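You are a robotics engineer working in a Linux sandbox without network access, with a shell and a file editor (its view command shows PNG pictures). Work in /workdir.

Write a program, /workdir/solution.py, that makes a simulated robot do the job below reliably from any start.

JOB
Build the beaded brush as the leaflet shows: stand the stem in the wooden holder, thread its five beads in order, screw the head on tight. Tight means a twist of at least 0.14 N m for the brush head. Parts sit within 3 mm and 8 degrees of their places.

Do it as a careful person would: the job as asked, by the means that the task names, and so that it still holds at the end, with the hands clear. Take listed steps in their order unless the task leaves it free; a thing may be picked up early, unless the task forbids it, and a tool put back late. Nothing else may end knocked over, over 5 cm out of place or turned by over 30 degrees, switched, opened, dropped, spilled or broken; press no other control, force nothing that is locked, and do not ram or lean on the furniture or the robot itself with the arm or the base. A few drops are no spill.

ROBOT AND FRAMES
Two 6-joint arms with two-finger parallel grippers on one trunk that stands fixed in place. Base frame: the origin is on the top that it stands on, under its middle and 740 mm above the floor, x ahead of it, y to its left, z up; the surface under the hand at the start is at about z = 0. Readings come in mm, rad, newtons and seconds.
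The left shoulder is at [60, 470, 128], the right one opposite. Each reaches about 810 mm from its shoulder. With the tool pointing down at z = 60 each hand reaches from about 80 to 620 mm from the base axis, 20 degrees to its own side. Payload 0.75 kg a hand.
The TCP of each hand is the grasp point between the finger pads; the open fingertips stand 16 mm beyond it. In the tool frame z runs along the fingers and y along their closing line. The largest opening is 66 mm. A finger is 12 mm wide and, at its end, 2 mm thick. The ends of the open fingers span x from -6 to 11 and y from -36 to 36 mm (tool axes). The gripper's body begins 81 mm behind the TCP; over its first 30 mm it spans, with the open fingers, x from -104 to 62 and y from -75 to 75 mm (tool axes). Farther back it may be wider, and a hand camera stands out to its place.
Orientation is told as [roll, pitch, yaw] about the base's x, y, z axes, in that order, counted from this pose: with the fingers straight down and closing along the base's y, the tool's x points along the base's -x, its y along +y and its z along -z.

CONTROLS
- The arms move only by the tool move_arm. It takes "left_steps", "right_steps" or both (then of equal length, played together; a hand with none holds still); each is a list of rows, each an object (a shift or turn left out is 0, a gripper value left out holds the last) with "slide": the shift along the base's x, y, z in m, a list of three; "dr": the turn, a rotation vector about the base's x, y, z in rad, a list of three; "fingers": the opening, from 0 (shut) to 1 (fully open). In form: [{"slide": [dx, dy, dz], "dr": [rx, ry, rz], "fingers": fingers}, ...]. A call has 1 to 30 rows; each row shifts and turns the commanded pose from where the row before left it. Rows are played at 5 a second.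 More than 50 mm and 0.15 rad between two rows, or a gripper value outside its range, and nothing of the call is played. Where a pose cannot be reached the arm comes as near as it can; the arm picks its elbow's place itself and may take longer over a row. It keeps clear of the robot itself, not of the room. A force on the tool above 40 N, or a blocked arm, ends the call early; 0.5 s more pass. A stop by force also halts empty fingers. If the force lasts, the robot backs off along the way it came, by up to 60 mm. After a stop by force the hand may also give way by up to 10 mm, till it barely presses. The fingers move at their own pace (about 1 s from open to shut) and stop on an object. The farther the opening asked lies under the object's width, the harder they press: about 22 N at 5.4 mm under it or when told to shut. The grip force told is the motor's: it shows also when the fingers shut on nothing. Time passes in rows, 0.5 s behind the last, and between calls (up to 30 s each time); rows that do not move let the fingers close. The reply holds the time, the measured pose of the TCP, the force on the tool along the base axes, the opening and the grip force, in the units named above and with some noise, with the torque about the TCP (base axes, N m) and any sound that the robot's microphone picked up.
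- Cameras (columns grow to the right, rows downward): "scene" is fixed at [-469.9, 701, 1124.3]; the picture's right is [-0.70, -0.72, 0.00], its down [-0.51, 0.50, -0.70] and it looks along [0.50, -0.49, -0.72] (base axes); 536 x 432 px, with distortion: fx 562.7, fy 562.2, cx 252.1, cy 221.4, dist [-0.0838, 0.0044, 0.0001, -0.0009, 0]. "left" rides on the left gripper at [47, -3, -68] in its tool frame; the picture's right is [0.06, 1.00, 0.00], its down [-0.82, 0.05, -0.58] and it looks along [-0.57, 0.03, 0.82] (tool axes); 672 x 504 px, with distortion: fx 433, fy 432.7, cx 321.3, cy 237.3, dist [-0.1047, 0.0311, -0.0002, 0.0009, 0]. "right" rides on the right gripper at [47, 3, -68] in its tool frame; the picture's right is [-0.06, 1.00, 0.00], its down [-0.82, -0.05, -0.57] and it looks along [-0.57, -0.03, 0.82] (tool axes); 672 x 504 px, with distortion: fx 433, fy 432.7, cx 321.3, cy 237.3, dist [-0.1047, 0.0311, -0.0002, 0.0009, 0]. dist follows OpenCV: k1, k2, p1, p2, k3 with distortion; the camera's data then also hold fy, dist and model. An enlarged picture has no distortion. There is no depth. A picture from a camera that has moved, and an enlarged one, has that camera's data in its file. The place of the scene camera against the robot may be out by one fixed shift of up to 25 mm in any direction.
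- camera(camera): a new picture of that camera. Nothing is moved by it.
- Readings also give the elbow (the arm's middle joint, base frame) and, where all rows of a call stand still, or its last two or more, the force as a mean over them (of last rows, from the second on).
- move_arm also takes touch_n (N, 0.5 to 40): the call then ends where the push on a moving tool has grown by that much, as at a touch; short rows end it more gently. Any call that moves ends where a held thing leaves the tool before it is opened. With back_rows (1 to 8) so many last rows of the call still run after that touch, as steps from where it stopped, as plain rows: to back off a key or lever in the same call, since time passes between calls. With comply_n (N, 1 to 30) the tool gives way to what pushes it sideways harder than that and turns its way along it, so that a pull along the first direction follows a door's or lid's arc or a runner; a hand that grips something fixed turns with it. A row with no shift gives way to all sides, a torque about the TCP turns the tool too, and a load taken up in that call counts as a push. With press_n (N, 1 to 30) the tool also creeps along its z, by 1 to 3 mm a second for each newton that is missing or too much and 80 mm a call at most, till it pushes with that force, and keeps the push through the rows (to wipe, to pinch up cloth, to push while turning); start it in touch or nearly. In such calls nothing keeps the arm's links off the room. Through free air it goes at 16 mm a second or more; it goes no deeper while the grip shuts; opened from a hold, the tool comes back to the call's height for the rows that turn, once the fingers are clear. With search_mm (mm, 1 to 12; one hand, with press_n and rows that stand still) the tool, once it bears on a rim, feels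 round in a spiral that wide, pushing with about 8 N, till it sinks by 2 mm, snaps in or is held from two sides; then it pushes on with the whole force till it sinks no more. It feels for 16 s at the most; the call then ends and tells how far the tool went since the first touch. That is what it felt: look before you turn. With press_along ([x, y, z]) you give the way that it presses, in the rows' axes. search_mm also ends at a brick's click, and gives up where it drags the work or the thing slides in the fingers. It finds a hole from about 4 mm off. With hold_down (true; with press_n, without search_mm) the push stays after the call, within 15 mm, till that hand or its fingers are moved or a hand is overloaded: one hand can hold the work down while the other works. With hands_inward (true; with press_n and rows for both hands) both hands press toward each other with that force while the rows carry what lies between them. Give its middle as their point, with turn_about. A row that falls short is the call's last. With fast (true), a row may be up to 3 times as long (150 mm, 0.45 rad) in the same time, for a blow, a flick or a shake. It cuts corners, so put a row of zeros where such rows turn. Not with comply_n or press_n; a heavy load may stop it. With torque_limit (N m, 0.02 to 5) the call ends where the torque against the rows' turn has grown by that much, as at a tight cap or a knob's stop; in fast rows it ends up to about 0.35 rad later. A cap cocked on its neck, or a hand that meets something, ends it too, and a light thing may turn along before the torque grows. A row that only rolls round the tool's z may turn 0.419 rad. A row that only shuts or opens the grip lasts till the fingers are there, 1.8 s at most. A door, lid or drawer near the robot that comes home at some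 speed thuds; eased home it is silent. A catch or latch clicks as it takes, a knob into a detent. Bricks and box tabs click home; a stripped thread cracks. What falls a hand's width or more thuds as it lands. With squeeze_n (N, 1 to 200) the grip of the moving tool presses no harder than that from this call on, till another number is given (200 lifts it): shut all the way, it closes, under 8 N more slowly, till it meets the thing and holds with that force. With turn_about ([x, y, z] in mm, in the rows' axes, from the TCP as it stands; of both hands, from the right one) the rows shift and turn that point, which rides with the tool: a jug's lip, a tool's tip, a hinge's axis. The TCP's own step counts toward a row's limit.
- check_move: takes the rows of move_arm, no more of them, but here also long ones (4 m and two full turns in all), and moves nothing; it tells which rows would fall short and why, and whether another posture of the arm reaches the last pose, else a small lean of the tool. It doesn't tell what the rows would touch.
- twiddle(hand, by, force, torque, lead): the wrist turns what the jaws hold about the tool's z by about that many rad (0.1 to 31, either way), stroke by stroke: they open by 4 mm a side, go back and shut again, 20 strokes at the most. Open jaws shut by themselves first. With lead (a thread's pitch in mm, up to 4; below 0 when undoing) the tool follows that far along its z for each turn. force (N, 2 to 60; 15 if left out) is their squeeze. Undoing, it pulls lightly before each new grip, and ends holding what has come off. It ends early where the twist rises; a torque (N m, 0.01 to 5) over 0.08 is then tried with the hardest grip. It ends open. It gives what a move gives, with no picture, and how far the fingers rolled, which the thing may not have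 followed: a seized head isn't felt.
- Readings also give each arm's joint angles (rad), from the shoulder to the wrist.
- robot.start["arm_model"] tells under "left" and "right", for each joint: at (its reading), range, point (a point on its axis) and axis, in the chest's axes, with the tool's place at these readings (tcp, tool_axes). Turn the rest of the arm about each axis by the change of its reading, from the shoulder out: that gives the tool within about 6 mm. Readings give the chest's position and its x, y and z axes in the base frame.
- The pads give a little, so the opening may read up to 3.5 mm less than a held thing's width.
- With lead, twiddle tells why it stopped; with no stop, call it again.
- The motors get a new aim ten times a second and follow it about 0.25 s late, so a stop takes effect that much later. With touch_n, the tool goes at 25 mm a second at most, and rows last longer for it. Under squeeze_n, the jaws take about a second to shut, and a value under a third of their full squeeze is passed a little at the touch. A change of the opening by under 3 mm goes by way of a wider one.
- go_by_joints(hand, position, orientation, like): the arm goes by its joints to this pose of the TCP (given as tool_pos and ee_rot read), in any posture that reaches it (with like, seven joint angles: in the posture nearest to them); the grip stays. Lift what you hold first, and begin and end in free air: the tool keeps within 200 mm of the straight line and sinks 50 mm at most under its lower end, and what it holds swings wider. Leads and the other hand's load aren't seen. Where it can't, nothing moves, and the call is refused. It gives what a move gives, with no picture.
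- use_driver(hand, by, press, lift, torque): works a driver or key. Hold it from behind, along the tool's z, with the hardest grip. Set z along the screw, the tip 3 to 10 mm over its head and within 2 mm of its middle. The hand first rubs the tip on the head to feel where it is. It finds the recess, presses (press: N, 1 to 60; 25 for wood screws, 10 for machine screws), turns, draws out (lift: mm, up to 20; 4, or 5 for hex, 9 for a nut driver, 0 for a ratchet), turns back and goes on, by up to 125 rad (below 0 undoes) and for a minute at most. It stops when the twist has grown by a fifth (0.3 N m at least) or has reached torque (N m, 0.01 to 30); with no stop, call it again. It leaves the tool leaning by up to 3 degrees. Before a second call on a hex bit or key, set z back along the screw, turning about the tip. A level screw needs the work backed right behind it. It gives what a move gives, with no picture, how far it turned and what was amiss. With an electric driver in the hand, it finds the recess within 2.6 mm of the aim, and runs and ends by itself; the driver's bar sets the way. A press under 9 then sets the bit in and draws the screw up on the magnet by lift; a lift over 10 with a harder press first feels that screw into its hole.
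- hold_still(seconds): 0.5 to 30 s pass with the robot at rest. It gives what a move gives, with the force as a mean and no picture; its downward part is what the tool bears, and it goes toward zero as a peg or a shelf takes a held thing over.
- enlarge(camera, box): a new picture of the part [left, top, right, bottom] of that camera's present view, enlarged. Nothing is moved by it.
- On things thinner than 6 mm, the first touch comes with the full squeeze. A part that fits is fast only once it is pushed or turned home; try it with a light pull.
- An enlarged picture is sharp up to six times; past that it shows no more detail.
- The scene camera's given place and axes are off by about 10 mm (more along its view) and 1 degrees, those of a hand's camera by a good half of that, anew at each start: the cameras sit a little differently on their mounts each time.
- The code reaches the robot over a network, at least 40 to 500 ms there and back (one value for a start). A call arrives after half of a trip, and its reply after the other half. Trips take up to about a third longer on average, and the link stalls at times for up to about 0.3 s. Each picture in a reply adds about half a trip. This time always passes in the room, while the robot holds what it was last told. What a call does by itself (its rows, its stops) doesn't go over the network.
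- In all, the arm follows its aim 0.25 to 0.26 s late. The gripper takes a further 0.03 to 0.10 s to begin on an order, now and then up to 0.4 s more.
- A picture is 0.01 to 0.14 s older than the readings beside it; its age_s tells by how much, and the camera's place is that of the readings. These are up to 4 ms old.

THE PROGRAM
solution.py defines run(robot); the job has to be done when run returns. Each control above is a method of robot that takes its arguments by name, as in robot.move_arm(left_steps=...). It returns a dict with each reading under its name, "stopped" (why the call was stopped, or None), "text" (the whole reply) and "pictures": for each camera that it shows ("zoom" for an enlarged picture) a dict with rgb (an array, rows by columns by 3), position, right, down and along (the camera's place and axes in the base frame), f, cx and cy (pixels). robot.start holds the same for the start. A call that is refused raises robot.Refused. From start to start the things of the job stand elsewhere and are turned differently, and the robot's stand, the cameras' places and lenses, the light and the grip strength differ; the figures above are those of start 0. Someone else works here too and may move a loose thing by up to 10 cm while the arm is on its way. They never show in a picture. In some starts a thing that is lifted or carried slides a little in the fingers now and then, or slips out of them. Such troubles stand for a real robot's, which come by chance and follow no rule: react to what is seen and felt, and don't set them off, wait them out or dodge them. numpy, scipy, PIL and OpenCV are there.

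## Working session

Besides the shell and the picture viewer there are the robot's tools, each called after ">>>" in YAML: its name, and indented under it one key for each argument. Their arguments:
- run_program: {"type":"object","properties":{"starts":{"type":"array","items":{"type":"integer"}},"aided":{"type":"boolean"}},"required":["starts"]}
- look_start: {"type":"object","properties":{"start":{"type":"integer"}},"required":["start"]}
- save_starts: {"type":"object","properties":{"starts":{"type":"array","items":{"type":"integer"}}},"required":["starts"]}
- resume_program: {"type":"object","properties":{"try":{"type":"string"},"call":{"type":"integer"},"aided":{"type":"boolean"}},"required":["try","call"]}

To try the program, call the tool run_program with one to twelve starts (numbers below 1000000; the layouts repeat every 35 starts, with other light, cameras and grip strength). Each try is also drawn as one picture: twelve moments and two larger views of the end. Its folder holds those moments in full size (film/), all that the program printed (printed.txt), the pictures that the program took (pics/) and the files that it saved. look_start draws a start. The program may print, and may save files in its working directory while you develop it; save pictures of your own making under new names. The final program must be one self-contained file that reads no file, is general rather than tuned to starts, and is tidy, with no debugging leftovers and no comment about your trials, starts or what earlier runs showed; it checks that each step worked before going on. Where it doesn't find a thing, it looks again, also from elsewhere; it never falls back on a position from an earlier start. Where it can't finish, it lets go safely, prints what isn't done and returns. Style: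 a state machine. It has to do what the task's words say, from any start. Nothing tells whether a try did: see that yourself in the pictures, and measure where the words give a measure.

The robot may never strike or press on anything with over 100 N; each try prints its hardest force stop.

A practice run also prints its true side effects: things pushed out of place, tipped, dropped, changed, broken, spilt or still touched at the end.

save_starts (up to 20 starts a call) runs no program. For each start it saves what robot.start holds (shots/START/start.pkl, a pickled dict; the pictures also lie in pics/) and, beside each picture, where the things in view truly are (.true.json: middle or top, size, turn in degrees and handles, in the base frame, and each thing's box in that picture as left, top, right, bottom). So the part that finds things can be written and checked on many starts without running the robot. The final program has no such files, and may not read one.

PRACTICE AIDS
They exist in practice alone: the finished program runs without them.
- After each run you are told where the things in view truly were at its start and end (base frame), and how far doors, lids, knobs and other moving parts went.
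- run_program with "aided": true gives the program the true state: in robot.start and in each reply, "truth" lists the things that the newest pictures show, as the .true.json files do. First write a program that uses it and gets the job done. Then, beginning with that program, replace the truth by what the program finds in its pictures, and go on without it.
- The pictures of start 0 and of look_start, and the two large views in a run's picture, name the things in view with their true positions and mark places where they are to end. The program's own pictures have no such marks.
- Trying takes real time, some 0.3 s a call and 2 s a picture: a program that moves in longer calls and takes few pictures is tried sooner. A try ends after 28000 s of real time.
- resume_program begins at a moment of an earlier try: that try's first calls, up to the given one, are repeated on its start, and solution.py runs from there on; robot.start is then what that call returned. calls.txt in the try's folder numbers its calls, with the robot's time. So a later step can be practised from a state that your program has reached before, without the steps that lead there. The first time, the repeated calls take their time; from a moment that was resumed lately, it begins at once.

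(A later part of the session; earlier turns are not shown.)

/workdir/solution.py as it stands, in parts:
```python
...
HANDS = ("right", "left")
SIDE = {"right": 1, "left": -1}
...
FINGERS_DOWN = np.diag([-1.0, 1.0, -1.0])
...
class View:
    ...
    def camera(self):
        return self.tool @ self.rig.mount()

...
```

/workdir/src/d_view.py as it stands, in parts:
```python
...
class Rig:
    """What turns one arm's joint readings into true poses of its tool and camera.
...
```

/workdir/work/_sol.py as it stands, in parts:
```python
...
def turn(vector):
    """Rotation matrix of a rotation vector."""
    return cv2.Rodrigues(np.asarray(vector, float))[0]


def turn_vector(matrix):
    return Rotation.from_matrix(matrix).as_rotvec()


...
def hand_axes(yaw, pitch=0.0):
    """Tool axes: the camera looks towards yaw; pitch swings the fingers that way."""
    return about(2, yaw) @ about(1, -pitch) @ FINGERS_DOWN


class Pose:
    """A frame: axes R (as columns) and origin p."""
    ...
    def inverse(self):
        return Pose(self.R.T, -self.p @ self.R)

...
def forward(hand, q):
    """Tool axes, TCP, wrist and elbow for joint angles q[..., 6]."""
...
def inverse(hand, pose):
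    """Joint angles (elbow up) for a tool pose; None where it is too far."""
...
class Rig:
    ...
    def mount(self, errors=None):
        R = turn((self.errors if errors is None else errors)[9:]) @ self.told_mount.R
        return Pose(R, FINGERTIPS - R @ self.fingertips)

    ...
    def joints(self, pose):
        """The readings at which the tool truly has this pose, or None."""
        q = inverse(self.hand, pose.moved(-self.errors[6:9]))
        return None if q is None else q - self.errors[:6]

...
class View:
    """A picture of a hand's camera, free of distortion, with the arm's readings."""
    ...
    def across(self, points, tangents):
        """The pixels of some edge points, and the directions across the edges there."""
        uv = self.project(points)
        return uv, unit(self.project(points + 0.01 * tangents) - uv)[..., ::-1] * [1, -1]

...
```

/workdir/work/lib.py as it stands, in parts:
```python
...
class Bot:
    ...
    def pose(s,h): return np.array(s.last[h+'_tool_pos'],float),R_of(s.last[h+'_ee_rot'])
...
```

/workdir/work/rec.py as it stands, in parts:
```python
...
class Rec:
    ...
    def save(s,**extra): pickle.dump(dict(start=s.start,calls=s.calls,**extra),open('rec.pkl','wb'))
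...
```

```bash
cd /workdir; cat src/f_world.py src/h_arm.py; cat work/S.py work/rec.py work/t12.py work/build.py
```

```text
# --------------------------------------------------------------------------
# What is on the table
# --------------------------------------------------------------------------

def rest_heights(name):
    """The heights that a thing's middle has when it stands on the table or on the flat board."""
    return [SHAPES[name].high] if name == "holder" else [SHAPES[name].high, SHAPES[name].high + 10]


def first_marks(views):
    """The things of a colour of their own, found in the views of rigs that are still far off."""
    marks = {}
    for name, area in (("teal", 330), ("purple", 330), ("pink", 380), ("orange", 330), ("holder", 3800)):
        colour, height = next(iter(SHAPES[name].skin)), SHAPES[name].high
        seen = [(view, uv, place) for view in views
                for uv, place in sightings(view, colour, height, area, sizes=(0.6, 1.5))]
        if seen:
            places = np.array([place for _, _, place in seen])
            near = norm(places[:, None] - places, axis=2) < 60
            group = np.nonzero(near[near.sum(1).argmax()])[0]
            if len(group) > 1:
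                marks[name] = np.median(places[group], 0), rest_heights(name), [seen[i][:2] for i in group]
    return marks


def flat(x, y, yaw, z=0.0):
    return Pose(about(2, yaw), [x, y, z])


def best_flat_pose(views, colour, points, weights, start, stages, blockers=()):
    """The place and yaw at which points of weight 1 show a colour and those of weight -1 the table.

    stages: (reach, step) of the shifts and (reach, step) of the yaw, from coarse to fine.
    """
    best = np.array(start, float)
    for shift, yaw in stages:
        poses = best + grid(shift, shift, yaw)
        places = points @ about(2, poses[:, 2]).transpose(0, 2, 1) + poses[:, None] * [1, 1, 0]
        score, shown = np.zeros(len(poses)), np.ones(len(poses))
        for view in views:
            free = view.frame.copy()
            for solid in [*view.fingers, *blockers]:
                if view.camera.local(solid.corners)[:, 2].min() > 1:
                    cv2.fillConvexPoly(free, cv2.convexHull(view.project(solid.corners).astype(np.int32)), 0)
            signs = cv2.blur((view.likeness(colour) - view.likeness("table")) * free, (5, 5))
            values = sample(signs, view.project(places)) * weights
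            score += np.where(values < 0, 2 * values, values).sum(1)
            shown += abs(values).sum(1)
        best = poses[score.argmax()]
    return flat(*best), (score / shown)[score.argmax()]


def find_leaflet(views):
    share = np.linspace(0.02, 0.98, 7)[:, None, None]
    row = np.linspace(PANEL[0], PANEL[1], 40)[1::4] + [0, 2, 0]
    paper = (row + share * (PANEL[3] - PANEL[0])).reshape(-1, 3)
    table = np.vstack([row - [8, 0, 0], [(x, y, 0) for x in (-115, -95) for y in (-222, 222)]])
    points, weights = np.vstack([paper, table]), np.r_[np.ones(len(paper)), -2 * np.ones(len(table))]
    stages = [((300, 30), (0.6, 0.2)), ((32, 8), (0.2, 0.05)), ((8, 2), (0.045, 0.015))]
    pose, score = best_flat_pose(views, "pale", points, weights, (470, 0, 0), stages)
    edges = Wire(loop(PANEL))
    return refine(views, edges, pose, [4, 4, 0, 0, 0, 0.02], reaches=(6, 3, 2))[0], score


def ground_map(views, colour, height, blockers, step=5):
    """The places on the table, and how well all views agree on a colour there at some height."""
    xs, ys = np.arange(-100, 620, step), np.arange(-480, 480, step)
    places = np.stack(np.meshgrid(xs, ys, [height], indexing="ij"), -1)[:, :, 0].astype(float)
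    total, count = np.zeros(places.shape[:2]), np.full(places.shape[:2], 0.3)
    for view in views:
        seen = view.sees(places, blockers)
        total += seen * sample(view.likeness(colour), view.project(places))
        count += seen
    return places, total / count


def find_boards(views, blockers):
    """The poses of the two wooden boards, by their sizes; a board that is not seen is left out."""
    places, wood = ground_map(views, "wood", 14, blockers)
    boards = {}
    for size in (FLAT_BOARD, STEM_BOARD):
        half, best = np.array(size[:2]) / 2, (0, None)
        for yaw in np.arange(0, np.pi, np.pi / 18):
            inside = np.all(abs(grid((120, 5), (120, 5)) @ about(2, yaw)[:2, :2]) < half, 1).reshape(49, 49)
            cover = cv2.filter2D(wood, -1, inside / inside.sum(), borderType=cv2.BORDER_CONSTANT)
            if cover.max() > best[0]:
                best = cover.max(), (*places.reshape(-1, 3)[cover.argmax(), :2], yaw)
        if best[0] < 0.3:
            continue
        top = box(*[(-h, h) for h in half], [size[2]]).corners[[0, 1, 3, 2]]
        rim = Wire(loop(top)).edges(None, 40)[0]
        inward = np.where(abs(rim[:, :2]) > half - 0.01, np.sign(rim[:, :2]), 0) @ np.eye(2, 3)
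        points = np.vstack([rim - 4 * inward, rim + 4 * inward - size[2] * UP])
        stages = [((12, 3), (0.15, 0.05)), ((3, 1), (0.045, 0.015))]
        boards[size] = best_flat_pose(views, "wood", points, np.repeat([1, -1], len(rim)), best[1], stages,
                                      blockers)[0]
        wood[np.all(abs(boards[size].local(places)[..., :2]) < half + 8, -1)] = 0
    return boards


def attitudes(tilts, spins=(0.0,), steps=24):
    """Axes that lean by each tilt towards all sides, each turned about itself by each spin."""
    return np.array([about(2, way) @ about(1, tilt) @ about(2, spin) for tilt in tilts for spin in spins
                     for way in (np.arange(steps) * 2 * np.pi / steps if tilt else [0.0])])


def guesses(name, views):
    """Poses (axes and places) that a thing could have, by the patches of colour in the views."""
    shape, axes, places = SHAPES[name], [], []
    if name == "head":
        ways = [("pale", 600, 22, 56.5, attitudes([0])), ("pale", 600, 22, 66.5, attitudes([0])),
                ("pale", 500, 22, 15, attitudes([np.pi / 2])), ("pale", 500, 22, 26, attitudes([1.35, np.pi / 2]))]
    elif name == "stem":
        ways = [("brown", 450, 6, 30, attitudes([0])), ("brown", 600, 0, 10, attitudes([np.pi / 2], [np.pi / 2]))]
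    else:
        area = 3800 if name == "holder" else 350
        ways = [(next(iter(shape.skin)), area, 0, height, attitudes([0])) for height in rest_heights(name)]
    for colour, area, offset, height, turns in ways:
        found = [place for view in views for _, place in sightings(view, colour, height, area)]
        for i, place in enumerate(found):
            if all(norm(place - other) > 2.5 for other in found[:i]):
                axes.append(turns)
                places.append(place - offset * turns[:, :, 2])
    return (np.concatenate(axes), np.concatenate(places)) if axes else (np.zeros((0, 3, 3)), np.zeros((0, 3)))


def locate(name, views, blockers, allowed=lambda places: True):
    """The likeliest pose of a thing in some views, with its score; None if nothing looks like it."""
    shape = SHAPES[name]
    axes, places = guesses(name, views)
    keep = np.ones(len(places), bool) & allowed(places)
    for solid in blockers:
        keep &= solid.distance(places) > 0
    if not keep.any():
        return None, 0.0
    axes, places = axes[keep], places[keep]
    best = colour_match(views, shape, axes, places, blockers)[0].argmax()
    places = places[best] + grid((4, 2), (4, 2), (4, 2))
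    scores = colour_match(views, shape, np.repeat(axes[best][None], len(places), 0), places, blockers)[0]
    return Pose(axes[best], places[scores.argmax()]), scores.max()
# --------------------------------------------------------------------------
# Arms
# --------------------------------------------------------------------------

class Arm:
    """One arm with its gripper and camera. Poses are true ones, in the base frame."""

    BACKLASH = np.array([1.0, 8.0, 8.0, 1.0, 2.0, 1.0]) * 1e-3

    def __init__(self, robot, hand):
        self.robot, self.hand = robot, hand
        self.rig = Rig(hand, robot.start)
        self.slack = np.zeros(6)
        self.read(robot.start)

    def read(self, reply):
        axes = Rotation.from_euler("xyz", reply[self.hand + "_ee_rot"]).as_matrix() @ FINGERS_DOWN
        self.q = inverse(self.hand, Pose(axes, reply[self.hand + "_tool_pos"]))
        self.opening = reply[self.hand + "_gripper_width"]
        self.reply = reply

    @property
    def tool(self):
        return self.rig.tool(self.q)

    def rows(self, path):
        """The rows that lead the motors' aim through these joint angles."""
        R, p = forward(self.hand, np.vstack([self.q + self.slack, path]))[:2]
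        turns = turn_vector(R[1:] @ R[:-1].transpose(0, 2, 1))
        return [{"slide": (s / 1000).tolist(), "dr": t.tolist()} for s, t in zip(np.diff(p, axis=0), turns)]

    def play(self, rows, **options):
        """Play rows; False if the robot stopped them."""
        for first in range(0, len(rows), 30):
            self.read(self.robot.move_arm(**{self.hand + "_steps": rows[first:first + 30]}, **options))
            if self.reply["stopped"]:
                return False
        return True

    def follow(self, corners, pace=35.0, **options):
        """Go through these joint angles, at pace mm a row at most."""
        path = [self.q + self.slack]
        for corner in corners:
            R, p = forward(self.hand, np.linspace(path[-1], corner, 9))[:2]
            turns = norm(turn_vector(R[1:] @ R[:-1].transpose(0, 2, 1)), axis=1)
            count = 8 * max(norm(np.diff(p, axis=0), axis=1).max() / pace, turns.max() / 0.13)
            path += list(np.linspace(path[-1], corner, int(count) + 2)[1:])
        before = self.q
        done = self.play(self.rows(path[1:]), **options)
        moved = self.q - before
        slack = np.where((abs(moved) > 0.002) & (moved * (path[-1] - path[-2]) > 0), np.sign(moved), path[-1] - self.q)
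        self.slack = np.clip(slack, -self.BACKLASH, self.BACKLASH) if done else np.zeros(6)
        return done

    def line(self, goal, pace=20.0, **options):
        """Go straight to a pose. Joints that turn round are first led through their backlash."""
        start = self.tool
        swing = turn_vector(goal.R @ start.R.T)
        count = int(max(norm(goal.p - start.p) / pace, norm(swing) / 0.12)) + 1
        q, slack, corners = self.q, self.slack, []
        for share in np.arange(1, count + 1) / count:
            nxt = self.rig.joints(Pose(turn(share * swing) @ start.R, start.p + share * (goal.p - start.p)))
            if nxt is None:
                return False
            slack = np.clip(slack + 3 * (nxt - q), -self.BACKLASH, self.BACKLASH)
            q = nxt
            corners.append(q + slack)
        return self.follow(corners, **options)

    def settle(self, goal, tolerance=0.4, tries=6):
        """Go to a pose and correct what the soft joints leave over."""
        for _ in range(tries):
            if not self.line(goal):
                return False
            if norm(self.tool.p - goal.p) < tolerance and norm(turn_vector(goal.R @ self.tool.R.T)) < 0.008:
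                break
        return True

    def fingers(self, opening, **options):
        self.play([{"fingers": float(np.clip(opening / 66.0, 0, 1))}, {}], **options)

    def look(self):
        return View(self.rig, self.robot.camera(camera=self.hand)["pictures"][self.hand], self.opening)

    def zoom(self, point, width):
        """An enlarged picture round a point that shows about width mm across."""
        lens = self.rig.lens
        local = (self.tool @ self.rig.mount()).local(point)
        xy = local[:2] / max(local[2], 1.0)
        middle = [lens["cx"], lens["cy"]] + lens["f"] * xy * (1 + lens["dist"][0] * min(xy @ xy, 1.0))
        full = np.array(lens["rgb"].shape[1::-1])
        size = np.clip(lens["f"] * width / max(local[2], 1.0) / full[0], 1 / 6, 1) * full
        corner = np.clip(middle - size / 2, 0, full - size)
        box = [int(n) for n in np.r_[corner, corner + size]]
        return View(self.rig, self.robot.enlarge(camera=self.hand, box=box)["pictures"]["zoom"], self.opening)
import sys; sys.path.insert(0,'/workdir/work')
import build
open('/workdir/work/_sol.py','w').write(build.source())
from _sol import *
import pickle,glob,os,time
from rec import load
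from sheet import sheet
np.set_printoptions(suppress=True,linewidth=200,precision=2)
def truth(r): return {t['name']+('' if 'board' not in t['name'] else str(int(t['size'][0]))):t for t in r['truth']}
def alltruth(D):
    T=truth(D['start'])
    for n,k,r in D['calls']:
        if 'truth' in r:
            for a,b in truth(r).items(): T.setdefault(a,b)
    return T
def survey_views(D,n=8):
    rigs={h:Rig(h,D['start']) for h in HANDS}; views=[]
    for h in HANDS:
        V=[View(rigs[h],r['pictures'][h],D['start'][h+'_gripper_width']) for nm,k,r in D['calls'] if h in r['pictures']][:n]
        rigs[h].balance(V); views+=V
    return rigs,views
def bgr(v,gain=140): return np.ascontiguousarray(np.clip(v.rgb*v.rig.gains*[.87,1,1.13]*gain,0,255).astype(np.uint8)[...,::-1])
def cal15(rig):
    rig.errors=np.r_[np.radians([-0.3,-0.05,0.18,0.95,-0.54,-0.24]),-0.8,-1.6,0.7,np.radians([-0.59,-0.36,0.2])]
    rig.fingertips=Pose(rig.mount().R,rig.told_mount.p+[5.7,10.7,1.1]).local(FINGERTIPS)
def closeups():
    L=pickle.load(open('/workdir/runs/008_start15/log.pkl','rb')); rig=Rig('right',L['start']); cal15(rig)
    V=[View(rig,e['pic'],66.) for e in [e for e in L['log'] if 'pic' in e][:28]]; rig.balance(V[::2])
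    return rig,V,truth(L['start'])
def dots(im,v,P,col=(0,0,255),r=1):
    for u in v.project(np.atleast_2d(P)):
        if abs(u).max()<2000: cv2.circle(im,(int(round(u[0]*16)),int(round(u[1]*16))),int(r*16),col,-1,cv2.LINE_AA,4)
    return im
def overlay(v,shape,pose,im=None,col=(0,0,255),r=1,**k):
    return dots(bgr(v) if im is None else im,v,shown_edges(v,shape,pose,**k)[0],col,r)
def crop(im,v,p,mm,size=300):
    u=v.project(np.array(p,float)); k=size/(mm*v.scale(np.array(p,float))); M=np.array([[k,0,size/2-k*u[0]],[0,k,size/2-k*u[1]]]); return cv2.warpAffine(im,M,(size,size),flags=cv2.INTER_CUBIC)
"""dev only: records every call; rgb stays in the run's pics folder"""
import pickle, glob, os, cv2
class Rec:
    def __init__(s,robot):
        s._r=robot; s.start=robot.start; s.Refused=robot.Refused; s.calls=[]
    def __getattr__(s,name):
        def call(**k):
            r=getattr(s._r,name)(**k)
            d=dict(r); d['pictures']={c:{a:b for a,b in p.items() if a!='rgb'} for c,p in r.get('pictures',{}).items()}
            s.calls.append((name,k,d)); return r
        return call
    def save(s,**extra): pickle.dump(dict(start=s.start,calls=s.calls,**extra),open('rec.pkl','wb'))
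def load(run,rgb=True):
    D=pickle.load(open(run+'/rec.pkl','rb'))
    files=sorted((f for f in glob.glob(run+'/pics/*.png') if not os.path.basename(f).startswith('000_')),key=lambda f:int(os.path.basename(f).split('_')[0]))
    i=0
    for name,k,r in D['calls']:
        for c,p in r['pictures'].items():
            p['file']=files[i]; i+=1
            if rgb: p['rgb']=cv2.imread(p['file'])[...,::-1].copy()
    return D
from S import *
TN={'head':'brush head','stem':'brush stem'}
for run in sorted(glob.glob('../runs/011_*')):
    D=load(run); rigs,views=survey_views(D); T=alltruth(D); t=time.time()
    ok=[find_fingertips([v for v in views if v.rig is rigs[h]]) for h in HANDS]
    for v in views: v.place()
    M=first_marks(views); P=adjust(list(rigs.values()),M)
    for v in views: v.place()
    off=np.median([P[n]-T[n+' bead']['centre'] for n in P if n+' bead' in T],0)*[1,1,0]
    L,sc=find_leaflet(views); t1=time.time()
    yaw=lambda p:np.degrees(np.arctan2(p.R[1,0],p.R[0,0]))
    print(run[-7:],'leaf',(L.p-off-T['leaflet']['centre'])[:2],'%.1f %.2f'%(yaw(L)-90-T['leaflet']['yaw'],sc),end=' ')
    bl=[LEAFLET.at(L)]; B=find_boards(views,bl); t2=time.time()
    for s,p in B.items(): tt=T['parts board%d'%s[0]]; print('B',(p.p-off-tt['centre'])[:2],'%.1f'%wrap(yaw(p)-tt['yaw'],180),end=' ')
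    print()
    for n in('holder','head','stem','teal','white','pink','gold','purple','orange','black'):
        p,sc=locate(n,views,bl)
        if p is None: print(n,None,end='; '); continue
        if n in('holder','head'): bl.append(SHAPES[n].solid.at(p))
        if n=='holder': continue
        c=p.place([0,0,44]) if n=='stem' else p.p
        print(n,'%.0f(%.2f)'%(norm(c-off-T.get(TN.get(n,n+' bead'),{'centre':0})['centre']),sc),end='; ')
    print('t %.1f %.1f %.1f'%(t1-t,t2-t1,time.time()-t2))
import glob,sys
def source(upto='z'):
    return '\n\n'.join(open(f).read().strip('\n')+'\n' for f in sorted(glob.glob('/workdir/src/[a-y]_*.py')) if f.split('/')[-1][0]<=upto)
if __name__=='__main__':
    s=source()
    if len(sys.argv)>1: s+='\n\n'+open(sys.argv[1]).read()
    open('/workdir/solution.py','w').write(s)
```

```bash
cd /workdir; cat work/xlib.py work/x1.py work/x3.py; ls work runs shots | head -120; cat work/sheet.py
```

```text
import sys; sys.path.insert(0,'/workdir/work')
from rec import Rec
np.set_printoptions(suppress=True,precision=2,linewidth=200)
CAL15=np.r_[np.radians([-0.3,-0.05,0.18,0.95,-0.54,-0.24]),-0.8,-1.6,0.7,np.radians([-0.59,-0.36,0.2]),5.7,10.7,1.1]
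def at(R,local,P): return Pose(R,np.array(P,float)-R@np.array(local,float))
def tr(robot,name):
    for n,k,r in robot.calls[::-1]:
        for t in r.get('truth',[]):
            if t['name']==name: return (t['centre'],t['yaw'],t['tilt'])
def descend(a,goal,step=3.,tag='',stop=4.):
    z=a.tool.p[2]; short=0
    for i in range(60):
        z0=a.tool.p[2]
        if z0<goal.p[2]+0.3: return True
        zt=max(goal.p[2],z0-step); a.line(Pose(goal.R,np.r_[goal.p[:2],zt]))
        got=z0-a.tool.p[2]; short=short+(z0-zt)-got if got<0.5*(z0-zt) else 0
        print(tag,a.tool.p-goal.p,'F',np.array(a.reply['right_force']),'short %.1f'%short,a.reply['stopped'] or '')
        if short>stop: return False
def run(robot):
    robot=Rec(robot)
    try: go(robot)
    finally: robot.save()
import pickle
def brief(r): return [l for l in r['text'].split('\n') if not l.startswith(('left','chest','right_joint','right_elbow','right_ee'))]
def resumed(robot):
    st=pickle.load(open('/workdir/shots/15/start.pkl','rb'))
    real=robot.start; robot.start=st; a=Arm(robot,'right'); a.read(real); a.rig.errors=CAL15.copy(); return a
def down(a,goal,step=2.,tag='',lim=6,show=False):
    F=[]
    for i in range(60):
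        z0=a.tool.p[2]
        if z0<goal.p[2]+0.3: return True
        a.line(Pose(goal.R,np.r_[goal.p[:2],max(goal.p[2],z0-step)])); f=a.reply['right_force'][2]
        if show: print(tag,a.tool.p-goal.p,'F',np.array(a.reply['right_force']))
        if len(F)>1 and f>np.median(F)+lim: return False
        F.append(f)
import sys; sys.path.insert(0,'/workdir/work')
from rec import Rec
np.set_printoptions(suppress=True,precision=2,linewidth=200)
CAL15=np.r_[np.radians([-0.3,-0.05,0.18,0.95,-0.54,-0.24]),-0.8,-1.6,0.7,np.radians([-0.59,-0.36,0.2]),5.7,10.7,1.1]
def at(R,local,P): return Pose(R,np.array(P,float)-R@np.array(local,float))
def tr(robot,name):
    for n,k,r in robot.calls[::-1]:
        for t in r.get('truth',[]):
            if t['name']==name: return (t['centre'],t['yaw'],t['tilt'])
def descend(a,goal,step=3.,tag='',stop=4.):
    z=a.tool.p[2]; short=0
    for i in range(60):
        z0=a.tool.p[2]
        if z0<goal.p[2]+0.3: return True
        zt=max(goal.p[2],z0-step); a.line(Pose(goal.R,np.r_[goal.p[:2],zt]))
        got=z0-a.tool.p[2]; short=short+(z0-zt)-got if got<0.5*(z0-zt) else 0
        print(tag,a.tool.p-goal.p,'F',np.array(a.reply['right_force']),'short %.1f'%short,a.reply['stopped'] or '')
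        if short>stop: return False
def run(robot):
    robot=Rec(robot)
    try: go(robot)
    finally: robot.save()
def go(robot):
    a=Arm(robot,'right'); a.rig.errors=CAL15.copy(); l=Arm(robot,'left')
    l.line(Pose(hand_axes(0),[220,470,290]),pace=35)
    a.line(Pose(a.tool.R,np.r_[a.tool.p[:2],260]),pace=35)
    G=[4,0,10]; R=hand_axes(np.radians(57),.5); g=at(R,G,[123,-197,33])
    a.fingers(40)
    pre=g.moved(-np.array([np.cos(1),np.sin(1),0])*35+[0,0,25])
    a.follow([a.rig.joints(pre.moved([0,0,150]))]); a.settle(pre,1); a.look(); a.settle(g); print('at',a.tool.p-g.p); a.look()
    a.fingers(0); print('grip',a.opening,a.reply['right_finger_force'],a.tool.p-g.p); a.look(); a.zoom([123,-197,33],60); print(tr(robot,'brush stem'))
    held=a.tool.inverse()@Pose(about(2,np.radians(57)),[123,-197,6])
    a.line(g.moved([0,0,15]),pace=5); a.line(g.moved([0,0,60])); a.look(); print(a.opening,tr(robot,'brush stem'),(a.tool@held).place([0,0,62]))
    goal=Pose(about(2,np.radians(60)),[230,-50,0])@held.inverse()
    a.settle(goal.moved([0,0,60]),1); a.look(); a.settle(goal.moved([0,0,30])); a.look(); a.zoom([230,-50,40],80); print(tr(robot,'brush stem'))
    descend(a,goal,tag='stem'); a.look(); print(tr(robot,'brush stem'),(a.tool@held).p)
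    a.fingers(40); a.look(); print(tr(robot,'brush stem'))
    a.line(a.tool.moved([-18,-30,25])); a.look(); a.line(a.tool.moved([0,0,130])); a.look(); print(tr(robot,'brush stem'))
    # white bead
    R=hand_axes(np.radians(90),.4); g=at(R,G,[314,1,8.5])
    a.follow([a.rig.joints(g.moved([0,0,190]))]); a.settle(g.moved([0,0,40]),1); a.look(); a.settle(g); a.look(); print('at',a.tool.p-g.p)
    a.fingers(0); print('grip',a.opening,a.reply['right_finger_force'],a.tool.p-g.p); a.zoom([314,1,6.5],45)
    held=a.tool.inverse()@Pose(np.eye(3),[314,1,0]); held.p[1]=0
    a.line(g.moved([0,0,170])); a.zoom((a.tool@held).place([0,0,6]),45); print(a.opening,tr(robot,'white bead'),(a.tool@held).place([0,0,6.5]))
    goal=Pose(about(2,np.radians(-20)),[230,-50,40])@held.inverse()
    a.settle(goal.moved([0,0,115]),1); a.look(); a.settle(goal.moved([0,0,96])); a.look(); a.zoom((a.tool@held).p,50)
    descend(a,goal.moved([0,0,65]),tag='bead'); a.look(); descend(a,goal.moved([0,0,-3]),step=10,tag='bead'); a.look()
    a.fingers(40); a.look(); a.line(a.tool.moved([0,0,150])); a.look(); print(tr(robot,'white bead'),tr(robot,'brush stem'))
import sys; sys.path.insert(0,'/workdir/work')
from rec import Rec
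np.set_printoptions(suppress=True,precision=2,linewidth=200)
CAL15=np.r_[np.radians([-0.3,-0.05,0.18,0.95,-0.54,-0.24]),-0.8,-1.6,0.7,np.radians([-0.59,-0.36,0.2]),5.7,10.7,1.1]
def at(R,local,P): return Pose(R,np.array(P,float)-R@np.array(local,float))
def tr(robot,name):
    for n,k,r in robot.calls[::-1]:
        for t in r.get('truth',[]):
            if t['name']==name: return (t['centre'],t['yaw'],t['tilt'])
def descend(a,goal,step=3.,tag='',stop=4.):
    z=a.tool.p[2]; short=0
    for i in range(60):
        z0=a.tool.p[2]
        if z0<goal.p[2]+0.3: return True
        zt=max(goal.p[2],z0-step); a.line(Pose(goal.R,np.r_[goal.p[:2],zt]))
        got=z0-a.tool.p[2]; short=short+(z0-zt)-got if got<0.5*(z0-zt) else 0
        print(tag,a.tool.p-goal.p,'F',np.array(a.reply['right_force']),'short %.1f'%short,a.reply['stopped'] or '')
        if short>stop: return False
def run(robot):
    robot=Rec(robot)
    try: go(robot)
    finally: robot.save()
import pickle
def brief(r): return [l for l in r['text'].split('\n') if not l.startswith(('left','chest','right_joint','right_elbow','right_ee'))]
def resumed(robot):
    st=pickle.load(open('/workdir/shots/15/start.pkl','rb'))
    real=robot.start; robot.start=st; a=Arm(robot,'right'); a.read(real); a.rig.errors=CAL15.copy(); return a
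def down(a,goal,step=2.,tag='',lim=6,show=False):
    F=[]
    for i in range(60):
        z0=a.tool.p[2]
        if z0<goal.p[2]+0.3: return True
        a.line(Pose(goal.R,np.r_[goal.p[:2],max(goal.p[2],z0-step)])); f=a.reply['right_force'][2]
        if show: print(tag,a.tool.p-goal.p,'F',np.array(a.reply['right_force']))
        if len(F)>1 and f>np.median(F)+lim: return False
        F.append(f)
def go(robot):
    a=resumed(robot)
    held=Pose(hand_axes(np.radians(120)).T,[-1.56,-1.37,51.35])
    goal=Pose(about(2,np.radians(-30)),[230,-50,134])@held.inverse()
    a.line(goal.moved([0,0,25])); a.settle(goal.moved([0,0,10]),.6); down(a,goal.moved([0,0,-10])); a.fingers(42)
    P=np.array([230,-50,180.]); tz=lambda:float(np.array(a.reply['right_ft_torque'])@a.tool.axis)
    def say(t): a.look(); print(t,a.tool.p-P,np.array(a.reply['right_force']),'tz %.2f'%tz(),tr(robot,'brush head'),tr(robot,'brush stem')[1],(a.reply['stopped'] or '')[:40],a.reply.get('sound',''))
    for stroke in range(12):
        a.line(Pose(hand_axes(3.0),P)); a.settle(Pose(hand_axes(3.0),P),.7,4); a.fingers(0); say('shut'); done=False
        for yaw in(2.0,1.0,0.0):
            ok=a.line(Pose(hand_axes(yaw),P),torque_limit=.08); say('roll')
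            if not ok: done=True; break
        if done: break
        a.fingers(42)
    print(brief(a.reply))
    for i in range(40):
        a.slack[:]=0; q0=a.q[5]; a.play(a.rows([a.q+[0,0,0,0,0,.03]])+[{}]); say('fine %.3f'%(a.q[5]-q0))
        if 'crack' in a.reply['text']: print(brief(a.reply)); break
runs:
002_start1
004_start0
005_start1
006_start1
007_start15
007_start21
007_start9
008_start15
009_start21
010_start21
011_start0
011_start11
011_start12
011_start17
011_start19
011_start23
011_start25
011_start27
011_start29
011_start32
011_start33
011_start4
012_start15
013_start15
013_start23
013_start4
014_start15
015_start15
016_start15

shots:
0
1
10
11
12
13
14
15
16
17
18
19
2
20
21
22
23
24
25
26
27
28
29
3
30
31
32
33
34
35
36
37
38
39
4
5
6
7
8
9

work:
S.py
__pycache__
_sol.py
an1.py
an2.py
build.py
cal0.py
col.py
cols.pkl
fing.py
fit.py
ft.pkl
kin.py
lib.py
pnp.py
rec.py
s0.png
s1.png
sfm.py
sheet.py
t1.py
t10.py
t11.py
t12.py
t2.py
t3.py
t4.py
t5.py
t6.py
t7.py
t8.py
t9.py
x1.py
x2.py
x3.py
xlib.py
import sys,cv2,numpy as np
def sheet(files,out,cols=3,scale=1.0,labels=None):
    ims=[]
    for i,f in enumerate(files):
        im=cv2.imread(f) if isinstance(f,str) else f.copy()
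        if scale!=1: im=cv2.resize(im,None,fx=scale,fy=scale,interpolation=cv2.INTER_AREA if scale<1 else cv2.INTER_CUBIC)
        cv2.putText(im,str(labels[i]) if labels else (f[-28:] if isinstance(f,str) else str(i)),(4,14),cv2.FONT_HERSHEY_SIMPLEX,0.45,(0,0,255),1)
        ims.append(im)
    h=max(i.shape[0] for i in ims);w=max(i.shape[1] for i in ims)
    rows=(len(ims)+cols-1)//cols
    S=np.zeros((rows*h,cols*w,3),np.uint8)
    for i,im in enumerate(ims):
        S[(i//cols)*h:(i//cols)*h+im.shape[0],(i%cols)*w:(i%cols)*w+im.shape[1]]=im
    cv2.imwrite(out,S)
if __name__=='__main__':
    sheet(sys.argv[4:],sys.argv[1],int(sys.argv[2]),float(sys.argv[3]))
```

View /workdir/start0/pics/000_scene.png

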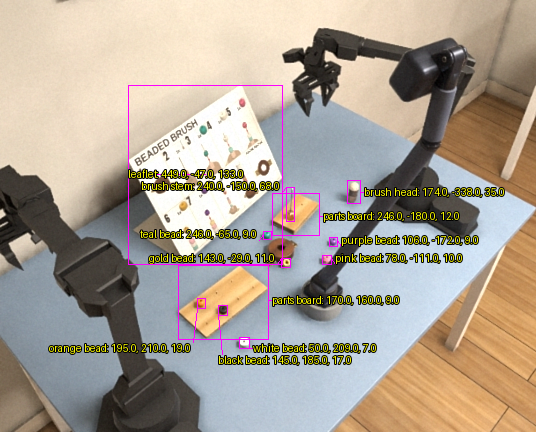

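```bash
cd /workdir; cat > src/h_arm.py <<'EOF'
# --------------------------------------------------------------------------
# Arms
# --------------------------------------------------------------------------

class Arm:
    """One arm with its gripper and camera. Poses are true ones, in the base frame.

    q: the joint readings. aim: the joint angles that the motors were last told.
    slack: how far the aim is thought to lead each joint against its friction.
    """

    BACKLASH = np.array([1.0, 8.0, 8.0, 1.0, 2.0, 1.0]) * 1e-3

    def __init__(self, robot, hand):
        self.robot, self.hand = robot, hand
        self.rig = Rig(hand, robot.start)
        self.read(robot.start)
        self.aim, self.slack = inverse(hand, Pose(FINGERS_DOWN, robot.start[hand + "_tool_pos"])), np.zeros(6)

    def read(self, reply):
        axes = Rotation.from_euler("xyz", reply[self.hand + "_ee_rot"]).as_matrix() @ FINGERS_DOWN
        self.q = inverse(self.hand, Pose(axes, reply[self.hand + "_tool_pos"]))
        self.opening = reply[self.hand + "_gripper_width"]
        self.force = np.array(reply[self.hand + "_force"])
        self.twist = np.dot(reply[self.hand + "_ft_torque"], axes[:, 2])

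    @property
    def tool(self):
        return self.rig.tool(self.q)

    def rows(self, aims):
        R, p = forward(self.hand, np.vstack([self.aim, aims]))[:2]
        turns = turn_vector(R[1:] @ R[:-1].transpose(0, 2, 1))
        return [{"slide": (s / 1000).tolist(), "dr": t.tolist()} for s, t in zip(np.diff(p, axis=0), turns)]

    def send(self, rows, **options):
        """Play rows; False if the robot stopped them, which sets its aim to where it is."""
        reply = self.robot.move_arm(**{self.hand + "_steps": rows}, **options)
        self.read(reply)
        if reply["stopped"]:
            self.aim, self.slack = self.q, np.zeros(6)
        return not reply["stopped"]

    def play(self, aims, **options):
        for first in range(0, len(aims), 30):
            if not self.send(self.rows(aims[first:first + 30]), **options):
                return False
            self.aim = aims[first:first + 30][-1]
        return True

    def follow(self, corners, pace=35.0, **options):
        """Go through these joint angles, at pace mm a row at most."""
        before, lead = self.q, self.aim - self.q - self.slack
        aims = [self.aim]
        for corner in corners:
            R, p = forward(self.hand, np.linspace(aims[-1], corner + lead, 9))[:2]
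            turns = norm(turn_vector(R[1:] @ R[:-1].transpose(0, 2, 1)), axis=1)
            count = 8 * max(norm(np.diff(p, axis=0), axis=1).max() / pace, turns.max() / 0.13)
            aims += list(np.linspace(aims[-1], corner + lead, int(count) + 2)[1:])
        if not self.play(aims[1:], **options):
            return False
        moved = self.q - before
        led = (abs(moved) > 0.002) & (moved * (aims[-1] - aims[-2]) > 0)
        self.slack = np.clip(np.where(led, np.sign(moved), corners[-1] - self.q), -self.BACKLASH, self.BACKLASH)
        return True

    def line(self, goal, pace=20.0, **options):
        """Go straight to a pose. Joints that turn round are first led through their backlash."""
        start = self.tool
        swing = turn_vector(goal.R @ start.R.T)
        count = int(max(norm(goal.p - start.p) / pace, norm(swing) / 0.12)) + 1
        q, slack, corners = self.q, self.slack, []
        for share in np.arange(1, count + 1) / count:
            nxt = self.rig.joints(Pose(turn(share * swing) @ start.R, start.p + share * (goal.p - start.p)))
            if nxt is None:
                return False
            slack = np.clip(slack + 3 * (nxt - q), -self.BACKLASH, self.BACKLASH)
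            q = nxt
            corners.append(q + slack)
        return self.follow(corners, **options)

    def settle(self, goal, tolerance=0.4, tries=6):
        """Go to a pose and correct what the soft joints leave over."""
        for _ in range(tries):
            if not self.line(goal):
                return False
            if norm(self.tool.p - goal.p) < tolerance and norm(turn_vector(goal.R @ self.tool.R.T)) < 0.008:
                break
        return True

    def fingers(self, opening, **options):
        self.send([{"fingers": float(np.clip(opening / 66.0, 0, 1))}, {}], **options)

    def look(self):
        return View(self.rig, self.robot.camera(camera=self.hand)["pictures"][self.hand], self.opening)

    def zoom(self, point, width):
        """An enlarged picture round a point that shows about width mm across."""
        lens = self.rig.lens
        local = (self.tool @ self.rig.mount()).local(point)
        xy = local[:2] / max(local[2], 1.0)
        middle = [lens["cx"], lens["cy"]] + lens["f"] * xy * (1 + lens["dist"][0] * min(xy @ xy, 1.0))
        full = np.array(lens["rgb"].shape[1::-1])
        size = np.clip(lens["f"] * width / max(local[2], 1.0) / full[0], 1 / 6, 1) * full
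        corner = np.clip(middle - size / 2, 0, full - size)
        box = [int(n) for n in np.r_[corner, corner + size]]
        return View(self.rig, self.robot.enlarge(camera=self.hand, box=box)["pictures"]["zoom"], self.opening)
EOF
cat > work/x4.py <<'EOF'
import sys; sys.path.insert(0,'/workdir/work')
from rec import Rec
SV=[(170,-430,270,.25,-.1),(130,-350,290,.7,.05),(120,-380,270,1.75,-.1),(260,-330,280,2.4,0),(290,-180,290,2.6,.05),(200,-170,300,1.5,-.3),(130,-130,270,.1,.25),(250,-250,280,1.1,.3)]
def run(robot):
    robot=Rec(robot)
    try:
        A={h:Arm(robot,h) for h in HANDS}
        def go(a,x,y,z,yaw,pitch):
            s=SIDE[a.hand]; return a.follow([a.rig.joints(Pose(hand_axes(s*yaw,pitch),[x,s*y,z]))])
        for a in A.values():
            p=a.tool.p; a.line(Pose(a.tool.R,[min(p[0],280),p[1],290]),pace=35); go(a,220,-470,290,0,0)
        for a in A.values():
            for w in SV:
                if not go(a,*w): print('stopped',w)
                a.look()
            go(a,220,-470,290,0,0)
    finally: robot.save()
EOF
python3 work/build.py work/x4.py
```

```text
(no output)
```

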